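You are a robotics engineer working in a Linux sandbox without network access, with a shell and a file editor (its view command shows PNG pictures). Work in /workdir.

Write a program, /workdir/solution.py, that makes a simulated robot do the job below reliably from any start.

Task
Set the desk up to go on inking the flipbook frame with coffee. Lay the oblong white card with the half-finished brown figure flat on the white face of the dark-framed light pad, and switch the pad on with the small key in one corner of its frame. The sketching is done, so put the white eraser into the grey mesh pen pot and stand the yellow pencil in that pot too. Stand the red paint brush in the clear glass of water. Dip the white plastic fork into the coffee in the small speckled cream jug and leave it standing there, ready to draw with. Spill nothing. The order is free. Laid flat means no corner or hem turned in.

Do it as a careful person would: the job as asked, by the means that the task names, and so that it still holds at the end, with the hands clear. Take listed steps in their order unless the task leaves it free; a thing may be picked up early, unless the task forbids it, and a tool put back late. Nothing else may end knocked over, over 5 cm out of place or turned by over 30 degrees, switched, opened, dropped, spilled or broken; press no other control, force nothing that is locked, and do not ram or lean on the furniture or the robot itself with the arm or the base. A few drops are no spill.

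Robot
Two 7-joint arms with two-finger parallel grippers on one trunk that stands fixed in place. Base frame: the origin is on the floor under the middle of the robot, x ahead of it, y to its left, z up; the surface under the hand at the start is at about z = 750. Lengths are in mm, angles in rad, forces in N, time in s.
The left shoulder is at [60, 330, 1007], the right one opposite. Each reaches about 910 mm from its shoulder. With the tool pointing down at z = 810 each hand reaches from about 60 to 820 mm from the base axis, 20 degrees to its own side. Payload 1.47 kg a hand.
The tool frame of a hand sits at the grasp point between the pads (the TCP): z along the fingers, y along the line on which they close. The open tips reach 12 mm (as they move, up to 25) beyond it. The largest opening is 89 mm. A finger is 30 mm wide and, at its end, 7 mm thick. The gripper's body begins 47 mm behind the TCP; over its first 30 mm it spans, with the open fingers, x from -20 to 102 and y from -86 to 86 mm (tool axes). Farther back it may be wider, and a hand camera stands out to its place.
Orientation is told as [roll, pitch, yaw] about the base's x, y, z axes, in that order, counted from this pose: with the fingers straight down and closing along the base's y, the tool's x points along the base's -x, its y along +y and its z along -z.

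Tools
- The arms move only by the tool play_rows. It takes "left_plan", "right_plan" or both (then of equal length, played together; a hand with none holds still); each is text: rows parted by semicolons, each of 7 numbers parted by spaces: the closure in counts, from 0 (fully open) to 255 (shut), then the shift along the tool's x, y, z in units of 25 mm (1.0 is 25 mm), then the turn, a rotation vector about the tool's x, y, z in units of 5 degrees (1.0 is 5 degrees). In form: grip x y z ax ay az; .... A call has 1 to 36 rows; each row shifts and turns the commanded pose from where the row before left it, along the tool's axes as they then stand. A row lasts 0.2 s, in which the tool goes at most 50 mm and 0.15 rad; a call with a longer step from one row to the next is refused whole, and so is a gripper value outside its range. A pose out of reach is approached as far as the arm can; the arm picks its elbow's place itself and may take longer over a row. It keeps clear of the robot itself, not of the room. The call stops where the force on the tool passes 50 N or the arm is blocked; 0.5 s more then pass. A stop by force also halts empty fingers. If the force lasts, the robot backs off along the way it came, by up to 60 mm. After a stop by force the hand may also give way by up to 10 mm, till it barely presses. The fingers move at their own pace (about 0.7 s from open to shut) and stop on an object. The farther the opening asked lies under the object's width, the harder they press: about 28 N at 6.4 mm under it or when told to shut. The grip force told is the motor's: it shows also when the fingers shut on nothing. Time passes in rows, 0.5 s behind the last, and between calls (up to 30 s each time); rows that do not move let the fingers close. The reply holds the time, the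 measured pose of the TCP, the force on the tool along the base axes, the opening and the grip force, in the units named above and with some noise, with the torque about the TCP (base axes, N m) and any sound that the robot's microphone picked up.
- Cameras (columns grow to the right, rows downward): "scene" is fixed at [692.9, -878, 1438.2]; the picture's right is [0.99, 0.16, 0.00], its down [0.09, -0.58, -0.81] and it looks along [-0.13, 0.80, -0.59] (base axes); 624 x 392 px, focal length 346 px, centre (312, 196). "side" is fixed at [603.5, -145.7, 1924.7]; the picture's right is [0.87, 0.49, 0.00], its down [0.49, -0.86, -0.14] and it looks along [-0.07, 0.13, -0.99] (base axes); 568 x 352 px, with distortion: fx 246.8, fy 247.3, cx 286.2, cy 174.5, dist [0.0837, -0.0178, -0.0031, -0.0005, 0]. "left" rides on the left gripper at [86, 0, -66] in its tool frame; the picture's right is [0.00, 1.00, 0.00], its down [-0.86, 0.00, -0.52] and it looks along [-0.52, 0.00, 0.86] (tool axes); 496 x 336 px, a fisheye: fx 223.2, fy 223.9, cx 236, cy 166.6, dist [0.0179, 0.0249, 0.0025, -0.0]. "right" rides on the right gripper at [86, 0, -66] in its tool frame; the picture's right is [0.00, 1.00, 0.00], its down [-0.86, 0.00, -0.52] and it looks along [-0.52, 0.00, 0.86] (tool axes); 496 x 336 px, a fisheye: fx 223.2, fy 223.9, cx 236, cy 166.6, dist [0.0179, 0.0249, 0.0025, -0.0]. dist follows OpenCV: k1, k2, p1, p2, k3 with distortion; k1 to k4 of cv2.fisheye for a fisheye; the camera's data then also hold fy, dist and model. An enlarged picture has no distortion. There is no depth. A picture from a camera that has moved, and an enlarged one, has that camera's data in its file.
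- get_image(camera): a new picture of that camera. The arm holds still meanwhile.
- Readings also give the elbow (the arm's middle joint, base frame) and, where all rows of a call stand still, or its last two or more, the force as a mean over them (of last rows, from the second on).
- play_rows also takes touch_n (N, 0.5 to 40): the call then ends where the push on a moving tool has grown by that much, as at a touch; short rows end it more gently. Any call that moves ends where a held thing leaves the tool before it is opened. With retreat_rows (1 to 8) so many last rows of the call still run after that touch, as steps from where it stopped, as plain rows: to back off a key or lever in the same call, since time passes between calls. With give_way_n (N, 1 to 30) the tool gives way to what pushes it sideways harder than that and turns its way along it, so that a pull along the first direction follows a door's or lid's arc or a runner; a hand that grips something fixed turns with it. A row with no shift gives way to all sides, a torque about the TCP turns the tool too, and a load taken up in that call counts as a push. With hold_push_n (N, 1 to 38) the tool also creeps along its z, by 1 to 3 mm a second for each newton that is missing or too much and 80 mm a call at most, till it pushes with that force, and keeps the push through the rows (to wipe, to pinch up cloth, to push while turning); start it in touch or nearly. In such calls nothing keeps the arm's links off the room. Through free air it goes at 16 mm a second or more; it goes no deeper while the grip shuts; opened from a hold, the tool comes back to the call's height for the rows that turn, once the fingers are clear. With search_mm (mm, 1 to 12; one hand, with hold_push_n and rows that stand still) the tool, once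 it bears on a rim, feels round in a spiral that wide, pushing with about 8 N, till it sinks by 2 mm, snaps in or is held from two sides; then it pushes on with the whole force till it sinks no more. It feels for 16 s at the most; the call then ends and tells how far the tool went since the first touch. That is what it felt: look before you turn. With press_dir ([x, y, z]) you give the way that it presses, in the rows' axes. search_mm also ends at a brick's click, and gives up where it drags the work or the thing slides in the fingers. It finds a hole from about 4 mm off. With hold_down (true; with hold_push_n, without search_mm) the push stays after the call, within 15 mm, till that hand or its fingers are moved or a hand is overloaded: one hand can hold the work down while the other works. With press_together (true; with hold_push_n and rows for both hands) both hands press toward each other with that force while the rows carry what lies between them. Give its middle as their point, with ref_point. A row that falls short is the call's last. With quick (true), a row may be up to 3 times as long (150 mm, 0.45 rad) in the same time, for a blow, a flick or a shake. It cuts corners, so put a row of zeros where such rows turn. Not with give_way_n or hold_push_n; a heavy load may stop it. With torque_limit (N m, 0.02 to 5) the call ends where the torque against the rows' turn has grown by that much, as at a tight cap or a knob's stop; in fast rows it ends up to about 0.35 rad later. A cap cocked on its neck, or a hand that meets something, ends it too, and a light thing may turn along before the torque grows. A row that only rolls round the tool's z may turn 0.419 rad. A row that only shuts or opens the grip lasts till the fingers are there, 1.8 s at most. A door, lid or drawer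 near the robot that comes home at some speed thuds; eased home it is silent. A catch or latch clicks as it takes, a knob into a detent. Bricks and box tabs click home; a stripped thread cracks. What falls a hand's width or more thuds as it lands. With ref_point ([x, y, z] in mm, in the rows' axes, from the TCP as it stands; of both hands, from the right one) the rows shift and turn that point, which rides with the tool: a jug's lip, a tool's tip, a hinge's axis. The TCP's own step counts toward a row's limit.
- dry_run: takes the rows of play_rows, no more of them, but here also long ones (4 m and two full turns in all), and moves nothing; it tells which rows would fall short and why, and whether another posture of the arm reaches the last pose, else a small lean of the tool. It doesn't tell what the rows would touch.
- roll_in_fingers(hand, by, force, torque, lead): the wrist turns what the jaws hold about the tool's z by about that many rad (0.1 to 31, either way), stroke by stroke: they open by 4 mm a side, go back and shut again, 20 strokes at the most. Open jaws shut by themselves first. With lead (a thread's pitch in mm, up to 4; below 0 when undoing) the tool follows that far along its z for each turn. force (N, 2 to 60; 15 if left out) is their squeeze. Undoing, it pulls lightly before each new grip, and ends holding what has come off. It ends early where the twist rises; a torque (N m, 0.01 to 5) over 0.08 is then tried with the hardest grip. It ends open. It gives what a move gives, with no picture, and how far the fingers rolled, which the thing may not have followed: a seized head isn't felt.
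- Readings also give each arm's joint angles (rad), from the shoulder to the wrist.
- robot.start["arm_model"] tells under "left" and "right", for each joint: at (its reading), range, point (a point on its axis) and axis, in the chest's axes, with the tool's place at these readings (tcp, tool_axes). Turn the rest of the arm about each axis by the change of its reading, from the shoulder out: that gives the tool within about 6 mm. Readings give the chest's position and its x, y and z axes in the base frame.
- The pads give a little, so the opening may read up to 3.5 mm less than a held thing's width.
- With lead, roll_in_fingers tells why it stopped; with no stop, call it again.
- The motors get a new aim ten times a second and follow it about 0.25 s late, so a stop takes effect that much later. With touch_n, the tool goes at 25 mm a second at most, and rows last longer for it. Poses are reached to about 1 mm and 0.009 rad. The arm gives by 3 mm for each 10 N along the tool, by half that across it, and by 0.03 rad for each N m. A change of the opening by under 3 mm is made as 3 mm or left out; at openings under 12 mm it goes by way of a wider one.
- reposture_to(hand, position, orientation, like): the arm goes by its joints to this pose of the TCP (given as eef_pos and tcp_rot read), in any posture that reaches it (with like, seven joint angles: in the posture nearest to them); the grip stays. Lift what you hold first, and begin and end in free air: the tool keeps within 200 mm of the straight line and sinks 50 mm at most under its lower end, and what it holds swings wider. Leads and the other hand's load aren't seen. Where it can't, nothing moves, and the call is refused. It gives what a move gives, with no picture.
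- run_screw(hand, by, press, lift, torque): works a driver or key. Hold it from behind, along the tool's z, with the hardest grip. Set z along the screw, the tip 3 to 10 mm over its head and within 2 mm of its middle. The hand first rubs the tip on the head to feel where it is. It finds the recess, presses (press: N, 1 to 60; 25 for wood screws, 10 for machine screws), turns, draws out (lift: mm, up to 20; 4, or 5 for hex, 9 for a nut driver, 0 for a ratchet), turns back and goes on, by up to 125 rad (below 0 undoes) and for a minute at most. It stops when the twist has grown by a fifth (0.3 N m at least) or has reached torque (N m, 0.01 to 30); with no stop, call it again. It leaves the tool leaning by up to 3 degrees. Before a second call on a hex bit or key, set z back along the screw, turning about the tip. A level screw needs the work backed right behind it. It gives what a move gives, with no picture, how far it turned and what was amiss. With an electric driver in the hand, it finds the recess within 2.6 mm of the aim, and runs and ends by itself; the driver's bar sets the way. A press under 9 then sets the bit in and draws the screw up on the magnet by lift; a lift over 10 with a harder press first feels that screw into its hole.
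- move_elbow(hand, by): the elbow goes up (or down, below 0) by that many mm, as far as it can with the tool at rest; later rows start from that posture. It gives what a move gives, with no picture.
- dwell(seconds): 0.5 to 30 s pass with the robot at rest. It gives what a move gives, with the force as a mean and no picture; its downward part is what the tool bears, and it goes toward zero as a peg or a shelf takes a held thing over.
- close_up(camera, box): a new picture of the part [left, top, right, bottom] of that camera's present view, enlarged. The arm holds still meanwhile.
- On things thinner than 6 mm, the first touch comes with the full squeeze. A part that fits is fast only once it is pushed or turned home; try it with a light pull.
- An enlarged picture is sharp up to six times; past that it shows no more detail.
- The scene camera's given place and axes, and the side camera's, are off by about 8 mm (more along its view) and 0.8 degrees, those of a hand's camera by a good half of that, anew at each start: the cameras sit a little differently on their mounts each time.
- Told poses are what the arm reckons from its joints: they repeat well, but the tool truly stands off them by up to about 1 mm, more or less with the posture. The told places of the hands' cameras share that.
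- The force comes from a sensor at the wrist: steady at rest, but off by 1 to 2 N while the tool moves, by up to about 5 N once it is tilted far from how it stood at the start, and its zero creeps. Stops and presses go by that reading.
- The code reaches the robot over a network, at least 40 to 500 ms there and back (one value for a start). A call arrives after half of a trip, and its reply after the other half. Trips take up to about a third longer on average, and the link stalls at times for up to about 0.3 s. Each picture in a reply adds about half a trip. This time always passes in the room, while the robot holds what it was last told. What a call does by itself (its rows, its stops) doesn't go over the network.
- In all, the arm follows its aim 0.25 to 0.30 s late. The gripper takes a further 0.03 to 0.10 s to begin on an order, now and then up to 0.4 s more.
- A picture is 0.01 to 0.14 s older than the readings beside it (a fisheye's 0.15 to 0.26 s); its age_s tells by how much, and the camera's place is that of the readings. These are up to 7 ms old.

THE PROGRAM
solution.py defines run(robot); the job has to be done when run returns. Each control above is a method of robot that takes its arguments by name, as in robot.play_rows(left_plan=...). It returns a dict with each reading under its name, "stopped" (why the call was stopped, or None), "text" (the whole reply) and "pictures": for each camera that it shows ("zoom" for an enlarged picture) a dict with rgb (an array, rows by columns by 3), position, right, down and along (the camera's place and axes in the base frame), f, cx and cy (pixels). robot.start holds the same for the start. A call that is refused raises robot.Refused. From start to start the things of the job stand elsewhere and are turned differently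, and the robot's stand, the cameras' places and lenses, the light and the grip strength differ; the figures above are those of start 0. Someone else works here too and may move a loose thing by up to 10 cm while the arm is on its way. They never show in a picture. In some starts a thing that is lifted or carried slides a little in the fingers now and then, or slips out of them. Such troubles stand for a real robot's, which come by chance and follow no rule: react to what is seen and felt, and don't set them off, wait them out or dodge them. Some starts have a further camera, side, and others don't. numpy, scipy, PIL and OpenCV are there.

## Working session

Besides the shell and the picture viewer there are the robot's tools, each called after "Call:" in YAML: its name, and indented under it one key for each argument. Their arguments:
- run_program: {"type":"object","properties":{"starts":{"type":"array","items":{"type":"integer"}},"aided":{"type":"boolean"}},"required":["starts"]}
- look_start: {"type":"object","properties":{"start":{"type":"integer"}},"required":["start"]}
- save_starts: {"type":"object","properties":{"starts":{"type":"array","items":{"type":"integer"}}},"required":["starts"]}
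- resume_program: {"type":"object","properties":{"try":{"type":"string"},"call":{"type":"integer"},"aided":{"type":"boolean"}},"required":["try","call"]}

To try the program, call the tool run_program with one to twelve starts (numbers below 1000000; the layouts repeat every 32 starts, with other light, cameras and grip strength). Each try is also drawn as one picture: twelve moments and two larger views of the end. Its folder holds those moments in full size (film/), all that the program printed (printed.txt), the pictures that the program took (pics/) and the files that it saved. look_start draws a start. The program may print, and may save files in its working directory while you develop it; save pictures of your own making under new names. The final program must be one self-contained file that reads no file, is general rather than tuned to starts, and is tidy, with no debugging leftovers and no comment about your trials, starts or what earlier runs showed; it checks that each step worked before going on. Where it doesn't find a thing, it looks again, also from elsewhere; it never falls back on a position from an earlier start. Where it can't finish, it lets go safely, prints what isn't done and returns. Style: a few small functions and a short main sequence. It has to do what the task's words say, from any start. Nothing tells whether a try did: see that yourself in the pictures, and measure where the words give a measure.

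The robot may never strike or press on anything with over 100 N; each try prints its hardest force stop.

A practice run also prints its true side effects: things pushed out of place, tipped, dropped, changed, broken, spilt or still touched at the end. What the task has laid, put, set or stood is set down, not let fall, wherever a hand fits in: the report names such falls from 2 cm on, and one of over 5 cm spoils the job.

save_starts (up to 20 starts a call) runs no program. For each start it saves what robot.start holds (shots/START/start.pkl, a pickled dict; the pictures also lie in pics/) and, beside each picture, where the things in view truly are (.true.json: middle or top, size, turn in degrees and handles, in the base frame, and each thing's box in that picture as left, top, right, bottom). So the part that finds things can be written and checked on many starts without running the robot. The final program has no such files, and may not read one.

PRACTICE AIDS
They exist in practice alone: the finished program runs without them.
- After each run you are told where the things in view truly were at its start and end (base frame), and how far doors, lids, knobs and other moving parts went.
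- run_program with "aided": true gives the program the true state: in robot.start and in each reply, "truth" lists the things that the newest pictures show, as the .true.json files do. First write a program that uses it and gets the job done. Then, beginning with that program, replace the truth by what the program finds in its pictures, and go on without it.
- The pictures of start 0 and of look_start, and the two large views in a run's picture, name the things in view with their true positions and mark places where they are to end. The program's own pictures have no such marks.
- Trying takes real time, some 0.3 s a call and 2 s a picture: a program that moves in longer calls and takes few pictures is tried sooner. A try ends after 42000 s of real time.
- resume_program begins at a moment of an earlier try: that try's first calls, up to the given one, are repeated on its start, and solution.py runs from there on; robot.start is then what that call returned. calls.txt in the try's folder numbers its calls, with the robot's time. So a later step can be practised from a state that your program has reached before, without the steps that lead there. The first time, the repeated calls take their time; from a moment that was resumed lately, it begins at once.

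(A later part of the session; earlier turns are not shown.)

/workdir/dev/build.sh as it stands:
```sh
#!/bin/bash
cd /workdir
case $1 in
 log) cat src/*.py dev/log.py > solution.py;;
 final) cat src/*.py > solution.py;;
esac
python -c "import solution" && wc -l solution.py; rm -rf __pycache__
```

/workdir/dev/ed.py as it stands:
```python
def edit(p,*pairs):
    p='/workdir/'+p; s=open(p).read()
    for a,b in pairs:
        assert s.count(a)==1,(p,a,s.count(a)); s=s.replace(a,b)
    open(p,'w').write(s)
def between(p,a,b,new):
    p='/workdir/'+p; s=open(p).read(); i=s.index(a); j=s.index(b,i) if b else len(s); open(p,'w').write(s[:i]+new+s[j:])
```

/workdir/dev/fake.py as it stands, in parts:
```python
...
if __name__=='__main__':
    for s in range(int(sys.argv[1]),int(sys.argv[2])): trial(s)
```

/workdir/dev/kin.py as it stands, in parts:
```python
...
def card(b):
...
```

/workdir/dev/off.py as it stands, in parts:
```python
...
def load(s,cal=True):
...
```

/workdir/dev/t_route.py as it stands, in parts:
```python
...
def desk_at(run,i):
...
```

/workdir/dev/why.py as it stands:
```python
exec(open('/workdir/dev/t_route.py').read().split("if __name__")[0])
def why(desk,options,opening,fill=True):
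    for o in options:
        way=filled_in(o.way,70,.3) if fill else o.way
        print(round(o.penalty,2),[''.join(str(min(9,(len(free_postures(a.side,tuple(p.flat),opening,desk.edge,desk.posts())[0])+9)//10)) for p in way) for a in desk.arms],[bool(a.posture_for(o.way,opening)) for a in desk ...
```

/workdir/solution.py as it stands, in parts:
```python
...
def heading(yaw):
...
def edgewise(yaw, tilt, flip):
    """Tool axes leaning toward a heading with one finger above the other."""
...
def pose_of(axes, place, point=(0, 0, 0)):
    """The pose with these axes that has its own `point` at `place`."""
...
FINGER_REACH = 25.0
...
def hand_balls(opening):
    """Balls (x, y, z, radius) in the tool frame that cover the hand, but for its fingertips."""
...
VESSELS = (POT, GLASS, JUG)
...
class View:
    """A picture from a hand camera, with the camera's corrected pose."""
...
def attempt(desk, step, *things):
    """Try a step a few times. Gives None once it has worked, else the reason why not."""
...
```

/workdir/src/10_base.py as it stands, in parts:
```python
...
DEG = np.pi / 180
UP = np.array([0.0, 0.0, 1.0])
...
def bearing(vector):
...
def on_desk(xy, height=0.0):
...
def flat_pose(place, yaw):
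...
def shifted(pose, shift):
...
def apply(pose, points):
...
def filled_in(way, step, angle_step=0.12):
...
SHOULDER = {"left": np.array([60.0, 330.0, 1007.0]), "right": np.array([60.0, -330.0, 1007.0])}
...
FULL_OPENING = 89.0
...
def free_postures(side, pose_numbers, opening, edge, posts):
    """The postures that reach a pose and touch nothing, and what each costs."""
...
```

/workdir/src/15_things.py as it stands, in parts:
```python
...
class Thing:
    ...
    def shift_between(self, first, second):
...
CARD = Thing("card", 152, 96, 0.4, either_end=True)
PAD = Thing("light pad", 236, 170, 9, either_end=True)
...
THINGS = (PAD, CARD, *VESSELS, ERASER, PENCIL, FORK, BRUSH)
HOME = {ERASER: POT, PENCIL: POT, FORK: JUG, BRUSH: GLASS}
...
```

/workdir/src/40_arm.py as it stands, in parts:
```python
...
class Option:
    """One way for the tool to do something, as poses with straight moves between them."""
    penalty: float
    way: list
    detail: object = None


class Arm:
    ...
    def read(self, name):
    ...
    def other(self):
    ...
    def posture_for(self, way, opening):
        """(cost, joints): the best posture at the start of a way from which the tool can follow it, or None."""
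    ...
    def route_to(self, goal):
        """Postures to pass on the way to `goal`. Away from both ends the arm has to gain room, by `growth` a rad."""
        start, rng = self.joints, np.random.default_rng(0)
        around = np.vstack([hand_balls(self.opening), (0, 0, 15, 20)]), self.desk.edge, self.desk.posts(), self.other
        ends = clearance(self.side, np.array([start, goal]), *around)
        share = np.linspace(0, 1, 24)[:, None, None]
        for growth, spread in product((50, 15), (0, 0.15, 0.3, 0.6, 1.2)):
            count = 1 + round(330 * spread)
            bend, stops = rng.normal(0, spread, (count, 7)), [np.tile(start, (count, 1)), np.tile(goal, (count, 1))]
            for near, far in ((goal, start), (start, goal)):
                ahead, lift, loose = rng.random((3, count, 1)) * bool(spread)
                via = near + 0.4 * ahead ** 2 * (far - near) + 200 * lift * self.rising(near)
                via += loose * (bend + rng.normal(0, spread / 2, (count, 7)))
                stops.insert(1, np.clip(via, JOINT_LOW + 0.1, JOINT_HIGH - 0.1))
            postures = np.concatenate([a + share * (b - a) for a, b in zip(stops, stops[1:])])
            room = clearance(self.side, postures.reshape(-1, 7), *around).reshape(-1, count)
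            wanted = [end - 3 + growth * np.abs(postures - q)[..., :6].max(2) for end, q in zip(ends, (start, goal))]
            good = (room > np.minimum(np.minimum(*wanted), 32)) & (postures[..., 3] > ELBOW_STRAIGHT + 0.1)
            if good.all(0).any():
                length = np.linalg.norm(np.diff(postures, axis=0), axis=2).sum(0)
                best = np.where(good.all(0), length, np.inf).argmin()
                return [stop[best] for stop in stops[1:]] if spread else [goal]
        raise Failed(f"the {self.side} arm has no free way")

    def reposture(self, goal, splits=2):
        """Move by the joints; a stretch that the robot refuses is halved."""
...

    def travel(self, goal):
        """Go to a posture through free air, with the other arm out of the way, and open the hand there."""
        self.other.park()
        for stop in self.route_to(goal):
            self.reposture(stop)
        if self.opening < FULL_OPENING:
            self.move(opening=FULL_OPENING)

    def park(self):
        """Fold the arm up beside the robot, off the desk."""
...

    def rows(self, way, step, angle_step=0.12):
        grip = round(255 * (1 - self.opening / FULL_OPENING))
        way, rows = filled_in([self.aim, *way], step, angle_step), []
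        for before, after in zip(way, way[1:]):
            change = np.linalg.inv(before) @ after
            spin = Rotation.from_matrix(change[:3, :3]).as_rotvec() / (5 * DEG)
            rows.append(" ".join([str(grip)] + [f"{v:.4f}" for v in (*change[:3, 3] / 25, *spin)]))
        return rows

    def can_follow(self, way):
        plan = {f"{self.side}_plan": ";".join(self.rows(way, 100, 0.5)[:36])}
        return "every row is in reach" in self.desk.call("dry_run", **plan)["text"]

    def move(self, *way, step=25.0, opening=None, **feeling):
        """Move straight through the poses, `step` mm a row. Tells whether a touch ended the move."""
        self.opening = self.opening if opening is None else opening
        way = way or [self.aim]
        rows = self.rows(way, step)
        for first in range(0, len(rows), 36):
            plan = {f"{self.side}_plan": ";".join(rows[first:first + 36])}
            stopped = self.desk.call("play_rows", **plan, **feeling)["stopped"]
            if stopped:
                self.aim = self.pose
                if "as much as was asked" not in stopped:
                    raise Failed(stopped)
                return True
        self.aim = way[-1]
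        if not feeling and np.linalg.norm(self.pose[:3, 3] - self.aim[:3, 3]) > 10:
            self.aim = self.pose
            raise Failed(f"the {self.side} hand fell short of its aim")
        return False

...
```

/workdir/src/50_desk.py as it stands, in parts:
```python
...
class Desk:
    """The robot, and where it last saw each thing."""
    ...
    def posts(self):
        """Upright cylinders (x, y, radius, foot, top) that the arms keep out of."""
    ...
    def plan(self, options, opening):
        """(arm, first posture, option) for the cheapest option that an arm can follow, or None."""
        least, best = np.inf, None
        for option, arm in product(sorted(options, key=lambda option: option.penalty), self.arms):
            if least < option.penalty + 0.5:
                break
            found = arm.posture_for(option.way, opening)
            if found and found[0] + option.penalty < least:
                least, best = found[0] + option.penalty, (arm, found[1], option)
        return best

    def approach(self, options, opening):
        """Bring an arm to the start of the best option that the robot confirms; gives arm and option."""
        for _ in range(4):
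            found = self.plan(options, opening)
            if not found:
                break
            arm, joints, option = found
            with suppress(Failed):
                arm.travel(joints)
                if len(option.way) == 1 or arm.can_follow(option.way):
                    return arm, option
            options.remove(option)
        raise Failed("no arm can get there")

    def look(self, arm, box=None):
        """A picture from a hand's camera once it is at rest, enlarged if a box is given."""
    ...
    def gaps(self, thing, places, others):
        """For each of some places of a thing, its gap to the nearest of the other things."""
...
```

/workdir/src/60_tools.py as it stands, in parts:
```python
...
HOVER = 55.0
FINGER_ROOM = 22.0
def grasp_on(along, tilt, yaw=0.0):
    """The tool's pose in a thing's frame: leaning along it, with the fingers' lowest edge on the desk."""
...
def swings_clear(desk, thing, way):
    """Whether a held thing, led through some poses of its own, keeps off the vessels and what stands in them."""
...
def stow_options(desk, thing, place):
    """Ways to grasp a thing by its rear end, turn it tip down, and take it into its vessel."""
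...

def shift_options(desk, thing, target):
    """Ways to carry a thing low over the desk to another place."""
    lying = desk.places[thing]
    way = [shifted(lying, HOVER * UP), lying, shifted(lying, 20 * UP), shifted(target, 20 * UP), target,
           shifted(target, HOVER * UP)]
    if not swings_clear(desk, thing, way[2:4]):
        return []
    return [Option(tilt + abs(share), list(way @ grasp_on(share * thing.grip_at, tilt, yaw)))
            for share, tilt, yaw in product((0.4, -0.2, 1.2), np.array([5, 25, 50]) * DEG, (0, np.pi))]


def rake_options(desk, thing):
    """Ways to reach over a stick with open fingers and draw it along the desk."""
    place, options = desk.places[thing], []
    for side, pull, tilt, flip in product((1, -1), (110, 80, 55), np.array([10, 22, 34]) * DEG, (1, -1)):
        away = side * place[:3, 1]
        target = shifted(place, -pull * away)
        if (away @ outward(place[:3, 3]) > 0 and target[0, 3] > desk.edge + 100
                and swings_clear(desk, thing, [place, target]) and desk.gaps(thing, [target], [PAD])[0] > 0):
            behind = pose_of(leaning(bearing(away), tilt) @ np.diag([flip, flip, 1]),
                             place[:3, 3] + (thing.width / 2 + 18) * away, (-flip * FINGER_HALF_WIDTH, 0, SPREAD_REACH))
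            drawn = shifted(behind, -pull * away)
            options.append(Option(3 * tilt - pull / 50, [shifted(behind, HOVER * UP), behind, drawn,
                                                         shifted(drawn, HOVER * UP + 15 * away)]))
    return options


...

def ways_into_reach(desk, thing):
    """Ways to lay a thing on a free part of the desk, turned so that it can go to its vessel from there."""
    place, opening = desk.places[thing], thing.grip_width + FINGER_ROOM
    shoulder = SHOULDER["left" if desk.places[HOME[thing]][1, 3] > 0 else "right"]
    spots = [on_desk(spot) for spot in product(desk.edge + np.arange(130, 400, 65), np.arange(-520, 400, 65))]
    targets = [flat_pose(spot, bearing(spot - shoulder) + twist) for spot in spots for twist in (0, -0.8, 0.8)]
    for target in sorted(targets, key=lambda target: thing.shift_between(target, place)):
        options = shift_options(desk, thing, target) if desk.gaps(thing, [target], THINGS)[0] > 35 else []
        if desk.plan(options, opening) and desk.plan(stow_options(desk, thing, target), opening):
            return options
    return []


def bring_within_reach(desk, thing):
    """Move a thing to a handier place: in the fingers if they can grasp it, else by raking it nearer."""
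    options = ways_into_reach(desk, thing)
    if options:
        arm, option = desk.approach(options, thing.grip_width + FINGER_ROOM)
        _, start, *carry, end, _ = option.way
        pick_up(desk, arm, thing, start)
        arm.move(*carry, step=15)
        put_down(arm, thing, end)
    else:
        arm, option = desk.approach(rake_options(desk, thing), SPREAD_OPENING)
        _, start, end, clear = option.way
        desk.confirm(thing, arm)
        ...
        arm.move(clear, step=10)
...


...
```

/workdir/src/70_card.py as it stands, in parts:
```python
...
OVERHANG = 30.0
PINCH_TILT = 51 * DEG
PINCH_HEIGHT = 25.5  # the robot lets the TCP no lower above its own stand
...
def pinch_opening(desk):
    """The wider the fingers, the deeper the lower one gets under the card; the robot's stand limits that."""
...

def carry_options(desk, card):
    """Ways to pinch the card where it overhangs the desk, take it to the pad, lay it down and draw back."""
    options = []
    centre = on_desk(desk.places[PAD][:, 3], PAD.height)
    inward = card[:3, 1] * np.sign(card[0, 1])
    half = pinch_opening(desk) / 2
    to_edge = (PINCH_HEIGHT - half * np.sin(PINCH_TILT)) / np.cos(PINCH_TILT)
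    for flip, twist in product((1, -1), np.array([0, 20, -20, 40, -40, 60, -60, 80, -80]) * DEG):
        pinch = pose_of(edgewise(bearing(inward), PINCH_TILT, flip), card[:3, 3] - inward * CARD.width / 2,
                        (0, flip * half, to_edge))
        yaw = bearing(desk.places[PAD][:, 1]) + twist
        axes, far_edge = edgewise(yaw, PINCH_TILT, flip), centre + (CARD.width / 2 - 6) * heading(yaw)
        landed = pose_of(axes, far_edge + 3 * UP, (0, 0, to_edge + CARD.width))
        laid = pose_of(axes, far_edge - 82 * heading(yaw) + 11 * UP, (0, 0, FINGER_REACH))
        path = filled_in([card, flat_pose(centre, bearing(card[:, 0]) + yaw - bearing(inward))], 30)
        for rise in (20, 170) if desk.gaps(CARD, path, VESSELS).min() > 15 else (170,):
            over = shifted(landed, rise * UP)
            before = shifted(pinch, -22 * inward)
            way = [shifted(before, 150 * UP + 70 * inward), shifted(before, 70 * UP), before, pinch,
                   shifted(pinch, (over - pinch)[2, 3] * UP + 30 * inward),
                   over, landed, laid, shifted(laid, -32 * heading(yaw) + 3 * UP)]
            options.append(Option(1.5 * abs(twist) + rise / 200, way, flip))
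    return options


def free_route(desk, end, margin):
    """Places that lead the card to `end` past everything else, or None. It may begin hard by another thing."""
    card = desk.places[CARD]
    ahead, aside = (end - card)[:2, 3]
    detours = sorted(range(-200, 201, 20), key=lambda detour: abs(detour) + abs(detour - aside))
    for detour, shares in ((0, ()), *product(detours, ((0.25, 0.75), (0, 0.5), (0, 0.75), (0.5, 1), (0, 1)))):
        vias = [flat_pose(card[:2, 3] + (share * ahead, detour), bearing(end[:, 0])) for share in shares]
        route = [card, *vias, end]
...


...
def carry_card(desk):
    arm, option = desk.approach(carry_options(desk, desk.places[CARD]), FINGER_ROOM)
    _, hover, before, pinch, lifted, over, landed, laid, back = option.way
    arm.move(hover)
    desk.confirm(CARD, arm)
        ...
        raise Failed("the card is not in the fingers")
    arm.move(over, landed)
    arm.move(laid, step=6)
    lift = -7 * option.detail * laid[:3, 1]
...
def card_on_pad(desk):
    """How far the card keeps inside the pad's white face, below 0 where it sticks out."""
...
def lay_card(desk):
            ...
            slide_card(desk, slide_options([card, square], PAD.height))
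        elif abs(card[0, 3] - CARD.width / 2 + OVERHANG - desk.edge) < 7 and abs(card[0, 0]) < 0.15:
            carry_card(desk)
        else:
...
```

```bash
cd /workdir && cat > /tmp/e.py <<'E'
exec(open('/workdir/dev/ed.py').read())
edit('src/70_card.py',
("""    options = []
    centre = on_desk(desk.places[PAD][:, 3], PAD.height)
    inward""","""    options, twists = [], np.array([0, 20, -20, 40, -40, 65, -65]) * DEG
    inward"""),
("""    for flip, twist in product((1, -1), np.array([0, 20, -20, 40, -40, 60, -60, 80, -80]) * DEG):
""","""    for flip, twist, offset in product((1, -1), twists, (0, 50, -50)):
"""),
("""        yaw = bearing(desk.places[PAD][:, 1]) + twist
""","""        centre, yaw = apply(desk.places[PAD], (offset, 0, PAD.height)), bearing(desk.places[PAD][:, 1]) + twist
"""),
("Option(1.5 * abs(twist) + rise / 200,","Option(1.5 * abs(twist) + abs(offset) / 70 + rise / 200,"),
("""        card = desk.places[CARD]
        if card_on_pad(desk) > 9:
            return
        if card_on_pad(desk) > -80:
""","""        card, inside = desk.places[CARD], card_on_pad(desk)
        overhangs = abs(card[0, 3] - CARD.width / 2 + OVERHANG - desk.edge) < 7 and abs(card[0, 0]) < 0.15
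        if inside > 9:
            return
        if inside > -80:
"""),
("""        elif abs(card[0, 3] - CARD.width / 2 + OVERHANG - desk.edge) < 7 and abs(card[0, 0]) < 0.15:
""","""        elif overhangs and desk.plan(carry_options(desk, card), FINGER_ROOM):
"""))
edit('src/40_arm.py',
("""    def rows(self, way, step, angle_step=0.12):
        grip = round(255 * (1 - self.opening / FULL_OPENING))""","""    def rows(self, way, opening, step, angle_step=0.12):
        grip = round(255 * (1 - opening / FULL_OPENING))"""),
("def can_follow(self, way):","def can_follow(self, way, opening):"),("self.rows(way, 100, 0.5)","self.rows(way, opening, 100, 0.5)"),
("self.rows(way, step)","self.rows(way, self.opening, step)"))
edit('src/50_desk.py',("arm.can_follow(option.way)","arm.can_follow(option.way, opening)"))
between('src/60_tools.py','def shift_options','def rake_options','''def shift_options(desk, thing, target, grasps):
    """Ways to carry a thing to another place, low over the desk if nothing is in the way."""
    lying = desk.places[thing]
    for lift in (20, 125):
        way = [shifted(place, rise * UP) for place, rise in
               ((lying, HOVER), (lying, 0), (lying, lift), (target, lift), (target, 0), (target, HOVER))]
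        if swings_clear(desk, thing, way[1:5]):
            return [Option(penalty + lift / 100, list(way @ grasp)) for penalty, grasp in grasps]
    return []


''')
between('src/60_tools.py','def ways_into_reach','def bring_within_reach','''def ways_into_reach(desk, thing):
    """Ways to lay a thing on a free part of the desk, turned so that it can go to its vessel from there."""
    place, opening, grasps = desk.places[thing], thing.grip_width + FINGER_ROOM, []
    for share, tilt, yaw in product((0.4, -0.2, -0.7, 1, 1.4), np.array([5, 20, 35, 50]) * DEG, (0, np.pi)):
        grasp = tilt + abs(share), grasp_on(share * thing.grip_at, tilt, yaw)
        if desk.plan(shift_options(desk, thing, place, [grasp]), opening):
            grasps.append(grasp)
    shoulder = SHOULDER["left" if desk.places[HOME[thing]][1, 3] > 0 else "right"]
    spots = [on_desk(spot) for spot in product(desk.edge + np.arange(130, 400, 65), np.arange(-520, 400, 65))]
    targets = [flat_pose(spot, bearing(spot - shoulder) + twist) for spot in spots for twist in (0, -0.8, 0.8)]
    free = [target for target, gap in zip(targets, desk.gaps(thing, targets, THINGS)) if gap > 35]
    for target in sorted(free, key=lambda target: thing.shift_between(target, place))[:60]:
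        options = shift_options(desk, thing, target, grasps)
        if desk.plan(options, opening) and desk.plan(stow_options(desk, thing, target), opening):
            return options
    return []


''')
E
python /tmp/e.py; cat > /tmp/t.py <<'E'
exec(open('/workdir/dev/why.py').read())
k=desk_at('017_start18',48)
why(k,carry_options(k,k.places[CARD]),22)
E
python /tmp/t.py | grep True
export OMP_NUM_THREADS=1 OPENBLAS_NUM_THREADS=1; sed -i 's/for s in range(int(sys.argv\[1\]),int(sys.argv\[2\])): trial(s)/for s in eval("np.r_["+sys.argv[1]+"]"): trial(int(s))/' dev/fake.py;  (timeout 550 python dev/fake.py 106,108,116,136,138,157 > /tmp/f1.txt 2>&1 &) ; timeout 550 python dev/fake.py 159,162,171,179,182,199 > /tmp/f2.txt 2>&1; sleep 15; cat /tmp/f1.txt /tmp/f2.txt | cut -c1-230
```

```text
Not done: putting the brush into the glass (no arm can get there).
106 [660.  30.] calls 141 rad 79 cpu 6 ['bring brush x2', 'rake_ brush x2', "F:['bring_within_reach', 'stow', 'attempt', 'work_through']no arm can get there x2", 'bring fork x2', 'rake_ fork x1']
Not done: putting the eraser into the pen pot (no arm can get there).
Not done: laying the card on the pad (there is no free way to slide the card to the desk's edge).
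108 [510.  30.] calls 128 rad 87 cpu 21 ['bring eraser x2', 'rake_ eraser x2', "F:['bring_within_reach', 'stow', 'attempt', 'work_through']no arm can get there x2", "F:['attempt', 'work_through', 'run', 'trial']there is no free wa
116 [560. -70.] calls 152 rad 76 cpu 7 ['bring brush x1']
Not done: putting the brush into the glass (no arm can get there).
136 [710. -70.] calls 134 rad 78 cpu 5 ['bring brush x2', 'rake_ brush x2', "F:['bring_within_reach', 'stow', 'attempt', 'work_through']no arm can get there x2"]
Not done: putting the fork into the jug (no arm can get there).
138 [660. -20.] calls 141 rad 74 cpu 64 ['bring brush x1', 'bring fork x3', 'rake_ fork x3', "F:['bring_within_reach', 'stow', 'attempt', 'work_through']no arm can get there x2"]
Not done: putting the fork into the jug (no arm can get there).
157 [510. -20.] calls 119 rad 63 cpu 36 ['bring fork x2', 'rake_ fork x2', "F:['bring_within_reach', 'stow', 'attempt', 'work_through']no arm can get there x2"]
159 [710.  30.] calls 157 rad 66 cpu 7 ['bring fork x1']
Not done: laying the card on the pad (there is no free way to slide the card to the desk's edge).
162 [660. -70.] calls 129 rad 66 cpu 46 ['bring pencil x1', 'bring brush x1', "F:['attempt', 'work_through', 'run', 'trial']there is no free way to slide  x2"]
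Not done: putting the fork into the jug (no arm can get there).
171 [660. -70.] calls 156 rad 80 cpu 72 ['bring brush x1', 'bring fork x3', 'rake_ fork x3', "F:['bring_within_reach', 'stow', 'attempt', 'work_through']no arm can get there x2"]
Not done: putting the fork into the jug (no arm can get there).
179 [710.  30.] calls 112 rad 60 cpu 4 ['bring fork x2', 'rake_ fork x2', "F:['bring_within_reach', 'stow', 'attempt', 'work_through']no arm can get there x2"]
182 [660. -70.] calls 164 rad 86 cpu 9 ['bring eraser x1', 'bring brush x1']
Not done: laying the card on the pad (there is no free way to slide the card to the desk's edge).
199 [610. -20.] calls 190 rad 107 cpu 41 ['bring eraser x1', 'bring brush x1', 'rake_ brush x1', 'bring fork x1', "F:['attempt', 'work_through', 'run', 'trial']there is no free way to slide  x2"]
```

```bash
cd /workdir && cat >> dev/why.py <<'E'
def track(arm,way,opening):
    d=arm.desk; P=lambda p,w=opening: free_postures(arm.side,tuple(p.flat),w,d.edge,d.posts())[0]
    j=P(way[0],89); out=[len(j)]
    for p in filled_in(way,70,.3)[1:]:
        a=P(p); jump=cdist(j,a); sm=jump.min(1,initial=9)<.65; out.append(int(sm.sum()))
        if not sm.any(): return out,j[[0,len(j)//2,-1]],len(a),jump.min(initial=9)
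        j=a[jump.argmin(1)[sm]]
    return out
E
cat > /tmp/t.py <<'E'
exec(open('/workdir/dev/why.py').read())
k=desk_at('017_start18',48)
for o in carry_options(k,k.places[CARD]):
  for a in k.arms:
    if all(len(free_postures(a.side,tuple(p.flat),22,k.edge,k.posts())[0]) for p in o.way): print(round(o.penalty,2),o.detail,a.side,bearing(o.way[-1][:,2])/DEG,track(a,o.way,22))
E
python /tmp/t.py | head -60
```

```text
3.27 1 left -65.02620386632074 ([127, 118, 113, 113, 113, 112, 112, 112, 84, 84, 65, 65, 43, 12, 0], array([[-1.2,  1.7,  1.9,  2.4, -1.9,  1.2, -0.9],
       [-1.2,  1.7,  1.9,  2.4, -1.9,  1.2, -0.9],
       [-1.2,  1.7,  1.9,  2.4, -1.9,  1.2, -0.9]]), 246, np.float64(1.0484978339110014))
2.09 -1 left -20.026203866320735 ([102, 77, 72, 71, 71, 71, 71, 71, 63, 63, 52, 41, 5, 0], array([[ 1.2,  0. , -0.3,  2.3,  1.8, -0.6,  0.3],
       [ 1.2,  0. , -0.3,  2.3,  1.8, -0.6,  0.3],
       [ 1.2,  0. , -0.3,  2.3,  1.8, -0.6,  0.3]]), 368, np.float64(1.3370343897453916))
1.9 -1 left -40.02620386632074 ([102, 77, 72, 71, 71, 71, 71, 71, 63, 63, 48, 0], array([[ 1.3,  0.1, -0. ,  2.2,  2. , -0.9,  0.4],
       [-0.6,  1.2,  2. ,  2.5, -1.8,  1.9, -2.9],
       [-1.5, -0.1,  2.7,  2.2,  2. , -0.9,  0.4]]), 268, np.float64(1.3861871111952702))
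2.61 -1 left -40.02620386632074 ([102, 77, 72, 71, 71, 71, 71, 71, 63, 63, 49, 33, 33, 33, 33, 0], array([[ 0.8, -0.1, -0.4,  2.3,  1.4,  0. ,  0.1],
       [ 0.8, -0.1, -0.4,  2.3,  1.4,  0. ,  0.1],
       [-2.3,  0.1,  2.7,  2.3,  1.4,  0. ,  0.1]]), 295, np.float64(0.6929158968514668))
2.55 -1 left -65.02620386632074 ([102, 77, 72, 71, 71, 71, 71, 71, 63, 63, 43, 38, 38, 6, 0], array([[ 0.7, -0.1, -0.1,  2.4,  1.4,  0. ,  0.1],
       [ 0.7, -0.1, -0.1,  2.4,  1.4,  0. ,  0.1],
       [ 0.7, -0.1, -0.1,  2.4,  1.4,  0. ,  0.1]]), 285, np.float64(1.5192868375305806))
3.27 -1 left -65.02620386632074 ([102, 77, 72, 71, 71, 71, 71, 71, 63, 63, 41, 38, 38, 0], array([[ 1.7, -0.1, -0.9,  2.3,  1.7, -0.2, -0.1],
       [ 1.7, -0.1, -0.9,  2.3,  1.7, -0.2, -0.1],
       [-1.5,  0.1,  2.2,  2.3,  1.7, -0.2, -0.1]]), 317, np.float64(0.6932573617391143))
3.27 -1 left -65.02620386632074 ([102, 77, 72, 71, 71, 71, 71, 71, 63, 63, 26, 22, 22, 22, 22, 0], array([[ 1.1, -0.1, -0.9,  2.2,  1.3,  0.4, -0.1],
       [ 1.1, -0.1, -0.9,  2.2,  1.3,  0.4, -0.1],
       [ 1.1, -0.1, -0.9,  2.2,  1.3,  0.4, -0.1]]), 205, np.float64(0.7513576193771351))
```

```bash
cd /workdir && cat > /tmp/t.py <<'E'
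exec(open('/workdir/dev/why.py').read())
k=desk_at('017_start18',48)
for y in range(-300,400,40):
    f=k.plan(carry_options(k,flat_pose((348,y),np.pi/2)),22)
    print(y,f and (f[0].side,f[1],round(f[2].penalty,2),f[0].posture_for(f[2].way,22)[0].round(2)))
E
python /tmp/t.py | head -60
```

```text
-300 None
-260 None
-220 None
-180 None
-140 ('left', array([ 0.1,  1. ,  1.6,  2.1, -1.8,  1.8,  0.5]), np.float64(3.27), np.float64(4.54))
-100 ('left', array([ 1.6,  0.6, -0.2,  1.8,  2.1, -1. ,  0.5]), np.float64(1.9), np.float64(3.68))
-60 ('left', array([ 1.5,  0.4, -0.2,  2. ,  2. , -0.9,  0.6]), np.float64(2.61), np.float64(3.86))
-20 ('left', array([ 1.4,  0.3,  0. ,  2.2,  1.9, -0.9,  0.8]), np.float64(1.9), np.float64(4.1))
20 ('left', array([ 1.5,  0.2, -0.1,  2.3,  1.9, -0.9,  0.8]), np.float64(3.27), np.float64(4.32))
60 None
100 None
140 ('left', array([-0.4, -1. ,  1. ,  2.7, -2.4, -0.4, -1.5]), np.float64(2.09), np.float64(2.99))
180 None
220 None
260 None
300 None
340 None
380 None
```

```bash
cd /workdir && cat > /tmp/e.py <<'E'
exec(open('/workdir/dev/ed.py').read())
between('src/70_card.py','def carry_options','def free_route','''def carry_options(desk, card):
    """Ways to pinch the card where it overhangs the desk, take it to the pad, lay it down and draw back."""
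    options, pad = [], desk.places[PAD]
    inward, half = card[:3, 1] * np.sign(card[0, 1]), pinch_opening(desk) / 2
    to_edge = (PINCH_HEIGHT - half * np.sin(PINCH_TILT)) / np.cos(PINCH_TILT)
    for flip, twist, offset in product((1, -1), np.array([0, 20, -20, 40, -40, 65, -65]) * DEG, (0, 45, -45)):
        pinch = pose_of(edgewise(bearing(inward), PINCH_TILT, flip), card[:3, 3] - inward * CARD.width / 2,
                        (0, flip * half, to_edge))
        centre, yaw = apply(pad, (offset, 0, PAD.height)), bearing(pad[:, 1]) + twist
        axes, far_edge = edgewise(yaw, PINCH_TILT, flip), centre + (CARD.width / 2 - 6) * heading(yaw)
        landed = pose_of(axes, far_edge + 3 * UP, (0, 0, to_edge + CARD.width))
        laid = pose_of(axes, far_edge - 82 * heading(yaw) + 11 * UP, (0, 0, FINGER_REACH))
        track = filled_in([card, flat_pose(centre, bearing(card[:, 0]) + yaw - bearing(inward))], 30)
        for rise in (20, 170) if desk.gaps(CARD, track, VESSELS).min() > 15 else (170,):
            laying = [shifted(landed, rise * UP), landed, laid, shifted(laid, -32 * heading(yaw) + 3 * UP)]
            taking = [shifted(pinch, ahead * inward + up * UP)
                      for ahead, up in ((48, 150), (-22, 70), (-22, 0), (0, 0), (30, (laying[0] - pinch)[2, 3]))]
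            options.append(Option(1.5 * abs(twist) + abs(offset) / 70 + rise / 200, taking + laying, flip))
        options.append(Option(options[-1].penalty + 0.7, taking, flip, sequel=laying))
    return options


''')
edit('src/70_card.py',("laid, back = option.way\n","laid, back = *option.way, *option.sequel\n"),
("    arm.move(over, landed)\n","    if option.sequel:\n        arm.swing(arm.posture_for(option.sequel, FINGER_ROOM)[1])\n    arm.move(over, landed)\n"))
edit('src/40_arm.py',("    detail: object = None\n","    detail: object = None\n    sequel: list = ()  # further poses, for which the arm takes a new posture\n"),
("""        around = np.vstack([hand_balls(self.opening), (0, 0, 15, 20)]), self.desk.edge, self.desk.posts(), self.other
""","""        tip = (0, 0, 70, 90) if self.holds_something else (0, 0, 15, 20)
        around = np.vstack([hand_balls(self.opening), tip]), self.desk.edge, self.desk.posts(), self.other
"""),
('''    def travel(self, goal):
        """Go to a posture through free air, with the other arm out of the way, and open the hand there."""
        self.other.park()
        for stop in self.route_to(goal):
            self.reposture(stop)
''','''    def swing(self, goal):
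        for stop in self.route_to(goal):
            self.reposture(stop)

    def travel(self, goal):
        """Go to a posture through free air, with the other arm out of the way, and open the hand there."""
        self.other.park()
        self.swing(goal)
'''),
("""            for stop in self.route_to(goal):
                self.reposture(stop)
""","""            self.swing(goal)
"""))
edit('src/50_desk.py',("""            found = arm.posture_for(option.way, opening)
            if found and found[0] + option.penalty < least:
                least, best = found[0] + option.penalty, (arm, found[1], option)
""","""            found = [arm.posture_for(way, opening) for way in (option.way, option.sequel) if way]
            cost = option.penalty + max(part[0] if part else np.inf for part in found)
            if cost < least:
                least, best = cost, (arm, found[0][1], option)
"""))
E
python /tmp/e.py; python /tmp/t.py; dev/build.sh log; cat >> solution.py <<'E'
def run(robot):
    desk = Desk(robot); desk.stowed = set(HOME); desk.lifted = set(HOME)
    try:
        attempt(desk, Desk.take_stock); print(attempt(desk, lay_card))
    finally: pickle.dump(LOG, open('data.pkl', 'wb'))
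E
```

```text
-300 None
-260 None
-220 None
-180 ('left', array([ 1.3,  0.3, -0. ,  1.9, -1.1,  1. , -2.7]), np.float64(2.72), np.float64(1.18))
-140 ('left', array([ 1.4,  0.2, -0.1,  2.1, -1.2,  0.9, -2.7]), np.float64(2.6), np.float64(1.33))
-100 ('left', array([ 2.2,  0.2, -1. ,  2.2, -1.1,  0.8, -2.7]), np.float64(2.6), np.float64(1.44))
-60 ('left', array([ 2.8, -0. , -1.6,  2.4, -1.3,  0.9, -2.6]), np.float64(2.6), np.float64(1.61))
-20 ('left', array([ 2.1, -0.2, -0.9,  2.5, -1.4,  1. , -2.6]), np.float64(2.6), np.float64(1.67))
20 ('left', array([-0.6,  0.8,  1.9,  2.6, -1.7,  1.5, -2.6]), np.float64(2.6), np.float64(2.61))
60 ('left', array([-1. ,  0.7,  2.2,  2.7, -1.6,  1.3, -2.6]), np.float64(2.6), np.float64(2.49))
100 ('left', array([ 2.1, -1. , -1. ,  2.8, -1.7,  1.5, -2.7]), np.float64(2.6), np.float64(2.72))
140 ('left', array([-0.4, -1. ,  1. ,  2.7, -2.4, -0.4, -1.5]), np.float64(2.02), np.float64(2.97))
180 ('left', array([-0.3, -0.9,  0.9,  2.8, -2.5, -0.3, -1.5]), np.float64(2.6), np.float64(2.6))
220 None
260 None
300 None
340 None
380 None
1443 solution.py
```

Call:
resume_program:
  try: "017_start18"
  call: 303

```text
start 18: the program crashed; ended at 479 s after 0 calls; force stops 0; side effects: none; picture: runs/018_start18/film.png
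truly, at the start (base frame, mm): half-inked card middle [660.0, -70.0, 750.0], its own corners [[612.0, 6.0, 750.0], [612.0, -146.0, 750.0], [708.0, -146.0, 750.0], [708.0, 6.0, 750.0]], 100% lying open; light pad face top [725.0, 170.0, 759.0], turned -90.0 degrees; eraser middle [383.0, -216.0, 755.0], turned -84.0 degrees; pen pot middle [569.0, 120.0, 799.0], turned -17.0 degrees; pencil middle [469.0, 59.0, 754.0], turned 95.0 degrees; paint brush middle [806.0, -403.0, 753.0], turned -44.0 degrees; rinsing glass middle [567.0, -382.0, 796.0], turned -94.0 degrees; stained plastic fork middle [519.0, -252.0, 756.0], turned -109.0 degrees; small coffee jug middle [776.0, -76.0, 790.0], turned 6.0 degrees; light pad middle [725.0, 170.0, 754.0], turned -90.0 degrees
truly, at the end (base frame, mm): half-inked card middle [351.0, -23.0, 750.0], its own corners [[297.0, 48.0, 750.0], [310.0, -103.0, 750.0], [406.0, -95.0, 750.0], [393.0, 57.0, 750.0]], 100% lying open; light pad face top [725.0, 170.0, 759.0], turned -90.0 degrees; eraser middle [567.0, 131.0, 759.0], turned -90.0 degrees; pen pot middle [567.0, 121.0, 799.0], turned -17.0 degrees; pencil middle [572.0, 99.0, 836.0], turned 92.0 degrees; paint brush middle [565.0, -408.0, 834.0], turned -91.0 degrees; rinsing glass middle [567.0, -382.0, 796.0], turned -94.0 degrees; stained plastic fork middle [777.0, -88.0, 822.0], turned -35.0 degrees; small coffee jug middle [776.0, -76.0, 790.0], turned 6.0 degrees
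truly, parts that move: lens flap turns from 0 (shut) to 150 (open) degrees: 0 at the start, 0 to 0 on the way, 0 at the end; camera power dial turns from 0 (shut) to 60 (open) degrees: 0 at the start, 0 to 0 on the way, 0 at the end; camera carriage slides from -160 (shut) to 40 (open) mm: -0.1 at the start, -0.1 to -0.1 on the way, -0.1 at the end; key lamp switch turns from -8 (shut) to 8 (open) degrees: 8 at the start, 8 to 8 on the way, 8 at the end; green clip tab turns from 0 (shut) to 32 (open) degrees: -0 at the start, -0 to -0 on the way, -0 at the end; dial turns from 0 (shut) to 355 (open) degrees: 0 at the start, 0 to 0 on the way, 0 at the end; desk fan speed dial turns from 0 (shut) to 120 (open) degrees: 0 at the start, 0 to 0 on the way, 0 at the end
Traceback (most recent call last):
  File "solution.py", line 1447, in run
    attempt(desk, Desk.take_stock); print(attempt(desk, lay_card))
    ~~~~~~~^^^^^^^^^^^^^^^^^^^^^^^
  File "solution.py", line 1351, in attempt
    return step(desk, *things)
  File "solution.py", line 1407, in wrapped
    try: r = old(*a, **k)
             ~~~^^^^^^^^^
  File "solution.py", line 926, in take_stock
    first = [View(self.robot.start["pictures"][arm.side], arm) for arm in self.arms]
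                  ~~~~~~~~~~~~~~~~~~~~~~~~~~~~^^^^^^^^^^
KeyError: 'left'
```

Call:
resume_program:
  try: "017_start14"
  call: 222

```text
start 14: the program crashed; ended at 392 s after 0 calls; force stops 0; side effects: none; picture: runs/019_start14/film.png
truly, at the start (base frame, mm): half-inked card middle [510.0, 30.0, 750.0], its own corners [[462.0, 106.0, 750.0], [462.0, -46.0, 750.0], [558.0, -46.0, 750.0], [558.0, 106.0, 750.0]], 100% lying open; light pad face top [575.0, 270.0, 759.0], turned -90.0 degrees; eraser middle [258.0, 4.0, 755.0], turned 27.0 degrees; pen pot middle [358.0, 343.0, 799.0], turned -150.0 degrees; pencil middle [372.0, 116.0, 754.0], turned 33.0 degrees; paint brush middle [780.0, -333.0, 753.0], turned -126.0 degrees; rinsing glass middle [447.0, -454.0, 796.0], turned 6.0 degrees; stained plastic fork middle [583.0, -59.0, 756.0], turned 131.0 degrees; small coffee jug middle [598.0, -252.0, 790.0], turned -6.0 degrees; light pad middle [575.0, 270.0, 754.0], turned -90.0 degrees
truly, at the end (base frame, mm): half-inked card middle [203.0, 110.0, 750.0], its own corners [[159.0, 188.0, 750.0], [151.0, 36.0, 750.0], [248.0, 32.0, 750.0], [255.0, 184.0, 750.0]], 100% lying open; light pad face top [575.0, 270.0, 759.0], turned -90.0 degrees; eraser middle [367.0, 347.0, 773.0], turned 32.0 degrees; pen pot middle [358.0, 341.0, 799.0], turned -149.0 degrees; pencil middle [365.0, 354.0, 825.0], turned 61.0 degrees; paint brush middle [472.0, -463.0, 835.0], turned -30.0 degrees; rinsing glass middle [447.0, -454.0, 796.0], turned 6.0 degrees; stained plastic fork middle [574.0, -234.0, 822.0], turned 121.0 degrees; small coffee jug middle [598.0, -252.0, 790.0], turned -6.0 degrees; paper napkin middle [520.0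, -600.0, 750.0], its own corners [[443.0, -550.0, 750.0], [470.0, -677.0, 750.0], [597.0, -650.0, 751.0], [570.0, -523.0, 751.0]], 100% lying open
truly, parts that move: lens flap turns from 0 (shut) to 150 (open) degrees: 0 at the start, 0 to 0 on the way, 0 at the end; shutter button slides from 0 (shut) to 3 (open) mm: -0 at the start, -0 to -0 on the way, -0 at the end; camera carriage slides from -160 (shut) to 40 (open) mm: -0.1 at the start, -0.1 to -0.1 on the way, -0.1 at the end; camera power dial turns from 0 (shut) to 60 (open) degrees: 0 at the start, 0 to 0 on the way, 0 at the end; key lamp switch turns from -8 (shut) to 8 (open) degrees: 8 at the start, 8 to 8 on the way, 8 at the end; green clip tab turns from 0 (shut) to 32 (open) degrees: -0 at the start, -0 to -0 on the way, -0 at the end; desk fan vanes turns from 0 (shut) to 180 (open) degrees: 0 at the start, 0 to 0 on the way, 0 at the end; desk fan speed dial turns from 0 (shut) to 120 (open) degrees: 0 at the start, 0 to 0 on the way, 0 at the end
Traceback (most recent call last):
  File "solution.py", line 1447, in run
    attempt(desk, Desk.take_stock); print(attempt(desk, lay_card))
    ~~~~~~~^^^^^^^^^^^^^^^^^^^^^^^
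  File "solution.py", line 1351, in attempt
    return step(desk, *things)
  File "solution.py", line 1407, in wrapped
    try: r = old(*a, **k)
             ~~~^^^^^^^^^
  File "solution.py", line 926, in take_stock
    first = [View(self.robot.start["pictures"][arm.side], arm) for arm in self.arms]
                  ~~~~~~~~~~~~~~~~~~~~~~~~~~~~^^^^^^^^^^
KeyError: 'left'
```

```bash
cd /workdir && cat > /tmp/e.py <<'E'
exec(open('/workdir/dev/ed.py').read())
edit('src/50_desk.py',("""        first = [View(self.robot.start["pictures"][arm.side], arm) for arm in self.arms]
""","""        first = [self.look(arm) for arm in self.arms]
"""))
E
python /tmp/e.py; cat > dev/res.py <<'E'
# usage: res.py "code" run:index ...   (state is picked by the clock of the resumed start: nearest joints)
import sys,pickle,os,numpy as np
os.system('/workdir/dev/build.sh log')
S=[]
for a in sys.argv[2:]:
    r,i=a.split(':'); D=pickle.load(open(f'/workdir/runs/{r}/data.pkl','rb')); d=D[int(i)]
    cal={x['side']:x['cal'].tolist() for x in D}
    S.append(dict(q=np.array(d['joints']).tolist(),places={n:p.tolist() for n,p in d['places'].items()},stowed=d['stowed'],edge=d['edge'],cal=cal))
open('/workdir/solution.py','a').write(f'''
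def run(robot):
    desk = Desk(robot); BY = {{t.name: t for t in THINGS}}
    s = min({S!r}, key=lambda s: np.abs(np.array(s['q']) - [a.joints for a in desk.arms]).sum())
    desk.places = {{BY[n]: np.array(p) for n, p in s['places'].items()}}; desk.stowed = {{BY[n] for n in s['stowed']}}; desk.lifted = set(desk.stowed); desk.edge = s['edge']
    for a in desk.arms: a.camera_error = np.array(s['cal'][a.side])
    try: {sys.argv[1]}
    finally: pickle.dump(LOG, open('data.pkl', 'wb'))
''')
E
python dev/res.py "print(attempt(desk, lay_card))" 017_start18:47 017_start14:38
```

```text
1443 solution.py
```

Call:
resume_program:
  try: "017_start14"
  call: 222

```text
start 14: the program ran to its end; ended at 538 s after 88 calls; force stops 0; side effects: none; picture: runs/020_start14/film.png
truly, at the start (base frame, mm): half-inked card middle [510.0, 30.0, 750.0], its own corners [[462.0, 106.0, 750.0], [462.0, -46.0, 750.0], [558.0, -46.0, 750.0], [558.0, 106.0, 750.0]], 100% lying open; light pad face top [575.0, 270.0, 759.0], turned -90.0 degrees; eraser middle [258.0, 4.0, 755.0], turned 27.0 degrees; pen pot middle [358.0, 343.0, 799.0], turned -150.0 degrees; pencil middle [372.0, 116.0, 754.0], turned 33.0 degrees; paint brush middle [780.0, -333.0, 753.0], turned -126.0 degrees; rinsing glass middle [447.0, -454.0, 796.0], turned 6.0 degrees; stained plastic fork middle [583.0, -59.0, 756.0], turned 131.0 degrees; small coffee jug middle [598.0, -252.0, 790.0], turned -6.0 degrees; light pad middle [575.0, 270.0, 754.0], turned -90.0 degrees
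truly, at the end (base frame, mm): half-inked card middle [203.0, 110.0, 750.0], its own corners [[159.0, 188.0, 750.0], [151.0, 36.0, 750.0], [248.0, 32.0, 750.0], [255.0, 184.0, 750.0]], 100% lying open; light pad face top [575.0, 270.0, 759.0], turned -90.0 degrees; eraser middle [367.0, 347.0, 773.0], turned 32.0 degrees; pen pot middle [358.0, 341.0, 799.0], turned -149.0 degrees; pencil middle [365.0, 354.0, 825.0], turned 61.0 degrees; paint brush middle [472.0, -463.0, 835.0], turned -30.0 degrees; rinsing glass middle [447.0, -454.0, 796.0], turned 6.0 degrees; stained plastic fork middle [574.0, -234.0, 822.0], turned 121.0 degrees; small coffee jug middle [598.0, -252.0, 790.0], turned -6.0 degrees; paper napkin middle [520.0, -600.0, 750.0], its own corners [[443.0, -550.0, 750.0], [470.0, -677.0, 750.0], [597.0, -650.0, 751.0], [570.0, -523.0, 751.0]], 100% lying open; light pad middle [575.0, 270.0, 754.0], turned -90.0 degrees
no arm can get there
```

Call:
resume_program:
  try: "017_start18"
  call: 303

```text
start 18: the program ran to its end; ended at 544 s after 42 calls; force stops 0; side effects: none; picture: runs/021_start18/film.png
truly, at the start (base frame, mm): half-inked card middle [660.0, -70.0, 750.0], its own corners [[612.0, 6.0, 750.0], [612.0, -146.0, 750.0], [708.0, -146.0, 750.0], [708.0, 6.0, 750.0]], 100% lying open; light pad face top [725.0, 170.0, 759.0], turned -90.0 degrees; eraser middle [383.0, -216.0, 755.0], turned -84.0 degrees; pen pot middle [569.0, 120.0, 799.0], turned -17.0 degrees; pencil middle [469.0, 59.0, 754.0], turned 95.0 degrees; paint brush middle [806.0, -403.0, 753.0], turned -44.0 degrees; rinsing glass middle [567.0, -382.0, 796.0], turned -94.0 degrees; stained plastic fork middle [519.0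, -252.0, 756.0], turned -109.0 degrees; small coffee jug middle [776.0, -76.0, 790.0], turned 6.0 degrees; light pad middle [725.0, 170.0, 754.0], turned -90.0 degrees
truly, at the end (base frame, mm): half-inked card middle [726.0, 169.0, 759.0], its own corners [[679.0, 245.0, 759.0], [678.0, 93.0, 759.0], [774.0, 92.0, 759.0], [775.0, 244.0, 759.0]], 100% lying open; light pad face top [725.0, 170.0, 759.0], turned -90.0 degrees; light pad power key middle [803.0, 67.0, 759.0], slid to -0.0 (shut 0.0, open 2.0); eraser middle [567.0, 131.0, 759.0], turned -90.0 degrees; pen pot middle [567.0, 121.0, 799.0], turned -17.0 degrees; pencil middle [572.0, 99.0, 836.0], turned 92.0 degrees; paint brush middle [565.0, -408.0, 834.0], turned -91.0 degrees; rinsing glass middle [567.0, -382.0, 796.0], turned -94.0 degrees; stained plastic fork middle [777.0, -88.0, 822.0], turned -35.0 degrees; small coffee jug middle [776.0, -76.0, 790.0], turned 6.0 degrees; light pad middle [725.0, 170.0, 754.0], turned -90.0 degrees; blank card middle [915.0, 120.0, 750.0], its own corners [[871.0, 198.0, 750.0], [863.0, 46.0, 750.0], [959.0, 41.0, 750.0], [967.0, 193.0, 750.0]], 100% lying open; blank card middle [918.0, 118.0, 751.0], its own corners [[869.0, 194.0, 751.0], [870.0, 41.0, 751.0], [967.0, 42.0, 751.0], [966.0, 194.0, 751.0]], 100% lying open; blank card middle [921.0, 116.0, 751.0], its own corners [[868.0, 188.0, 751.0], [878.0, 36.0, 751.0], [974.0, 43.0, 751.0], [964.0, 195.0, 751.0]], 100% lying open; frame camera middle [900.0, 450.0, 993.0], turned -90.0 degrees; light pad cord middle [1014.0, 238.0, 767.0]
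truly, parts that move: camera carriage slides from -160 (shut) to 40 (open) mm: -0.1 at the start, -0.1 to -0.1 on the way, -0.1 at the end; camera power dial turns from 0 (shut) to 60 (open) degrees: 0 at the start, 0 to 0 on the way, 0 at the end; green clip tab turns from 0 (shut) to 32 (open) degrees: -0 at the start, -0 to -0 on the way, -0 at the end; light pad power key slides from 0 (shut) to 2 (open) mm: -0 at the start, -0 to -0 on the way, -0 at the end
None
```

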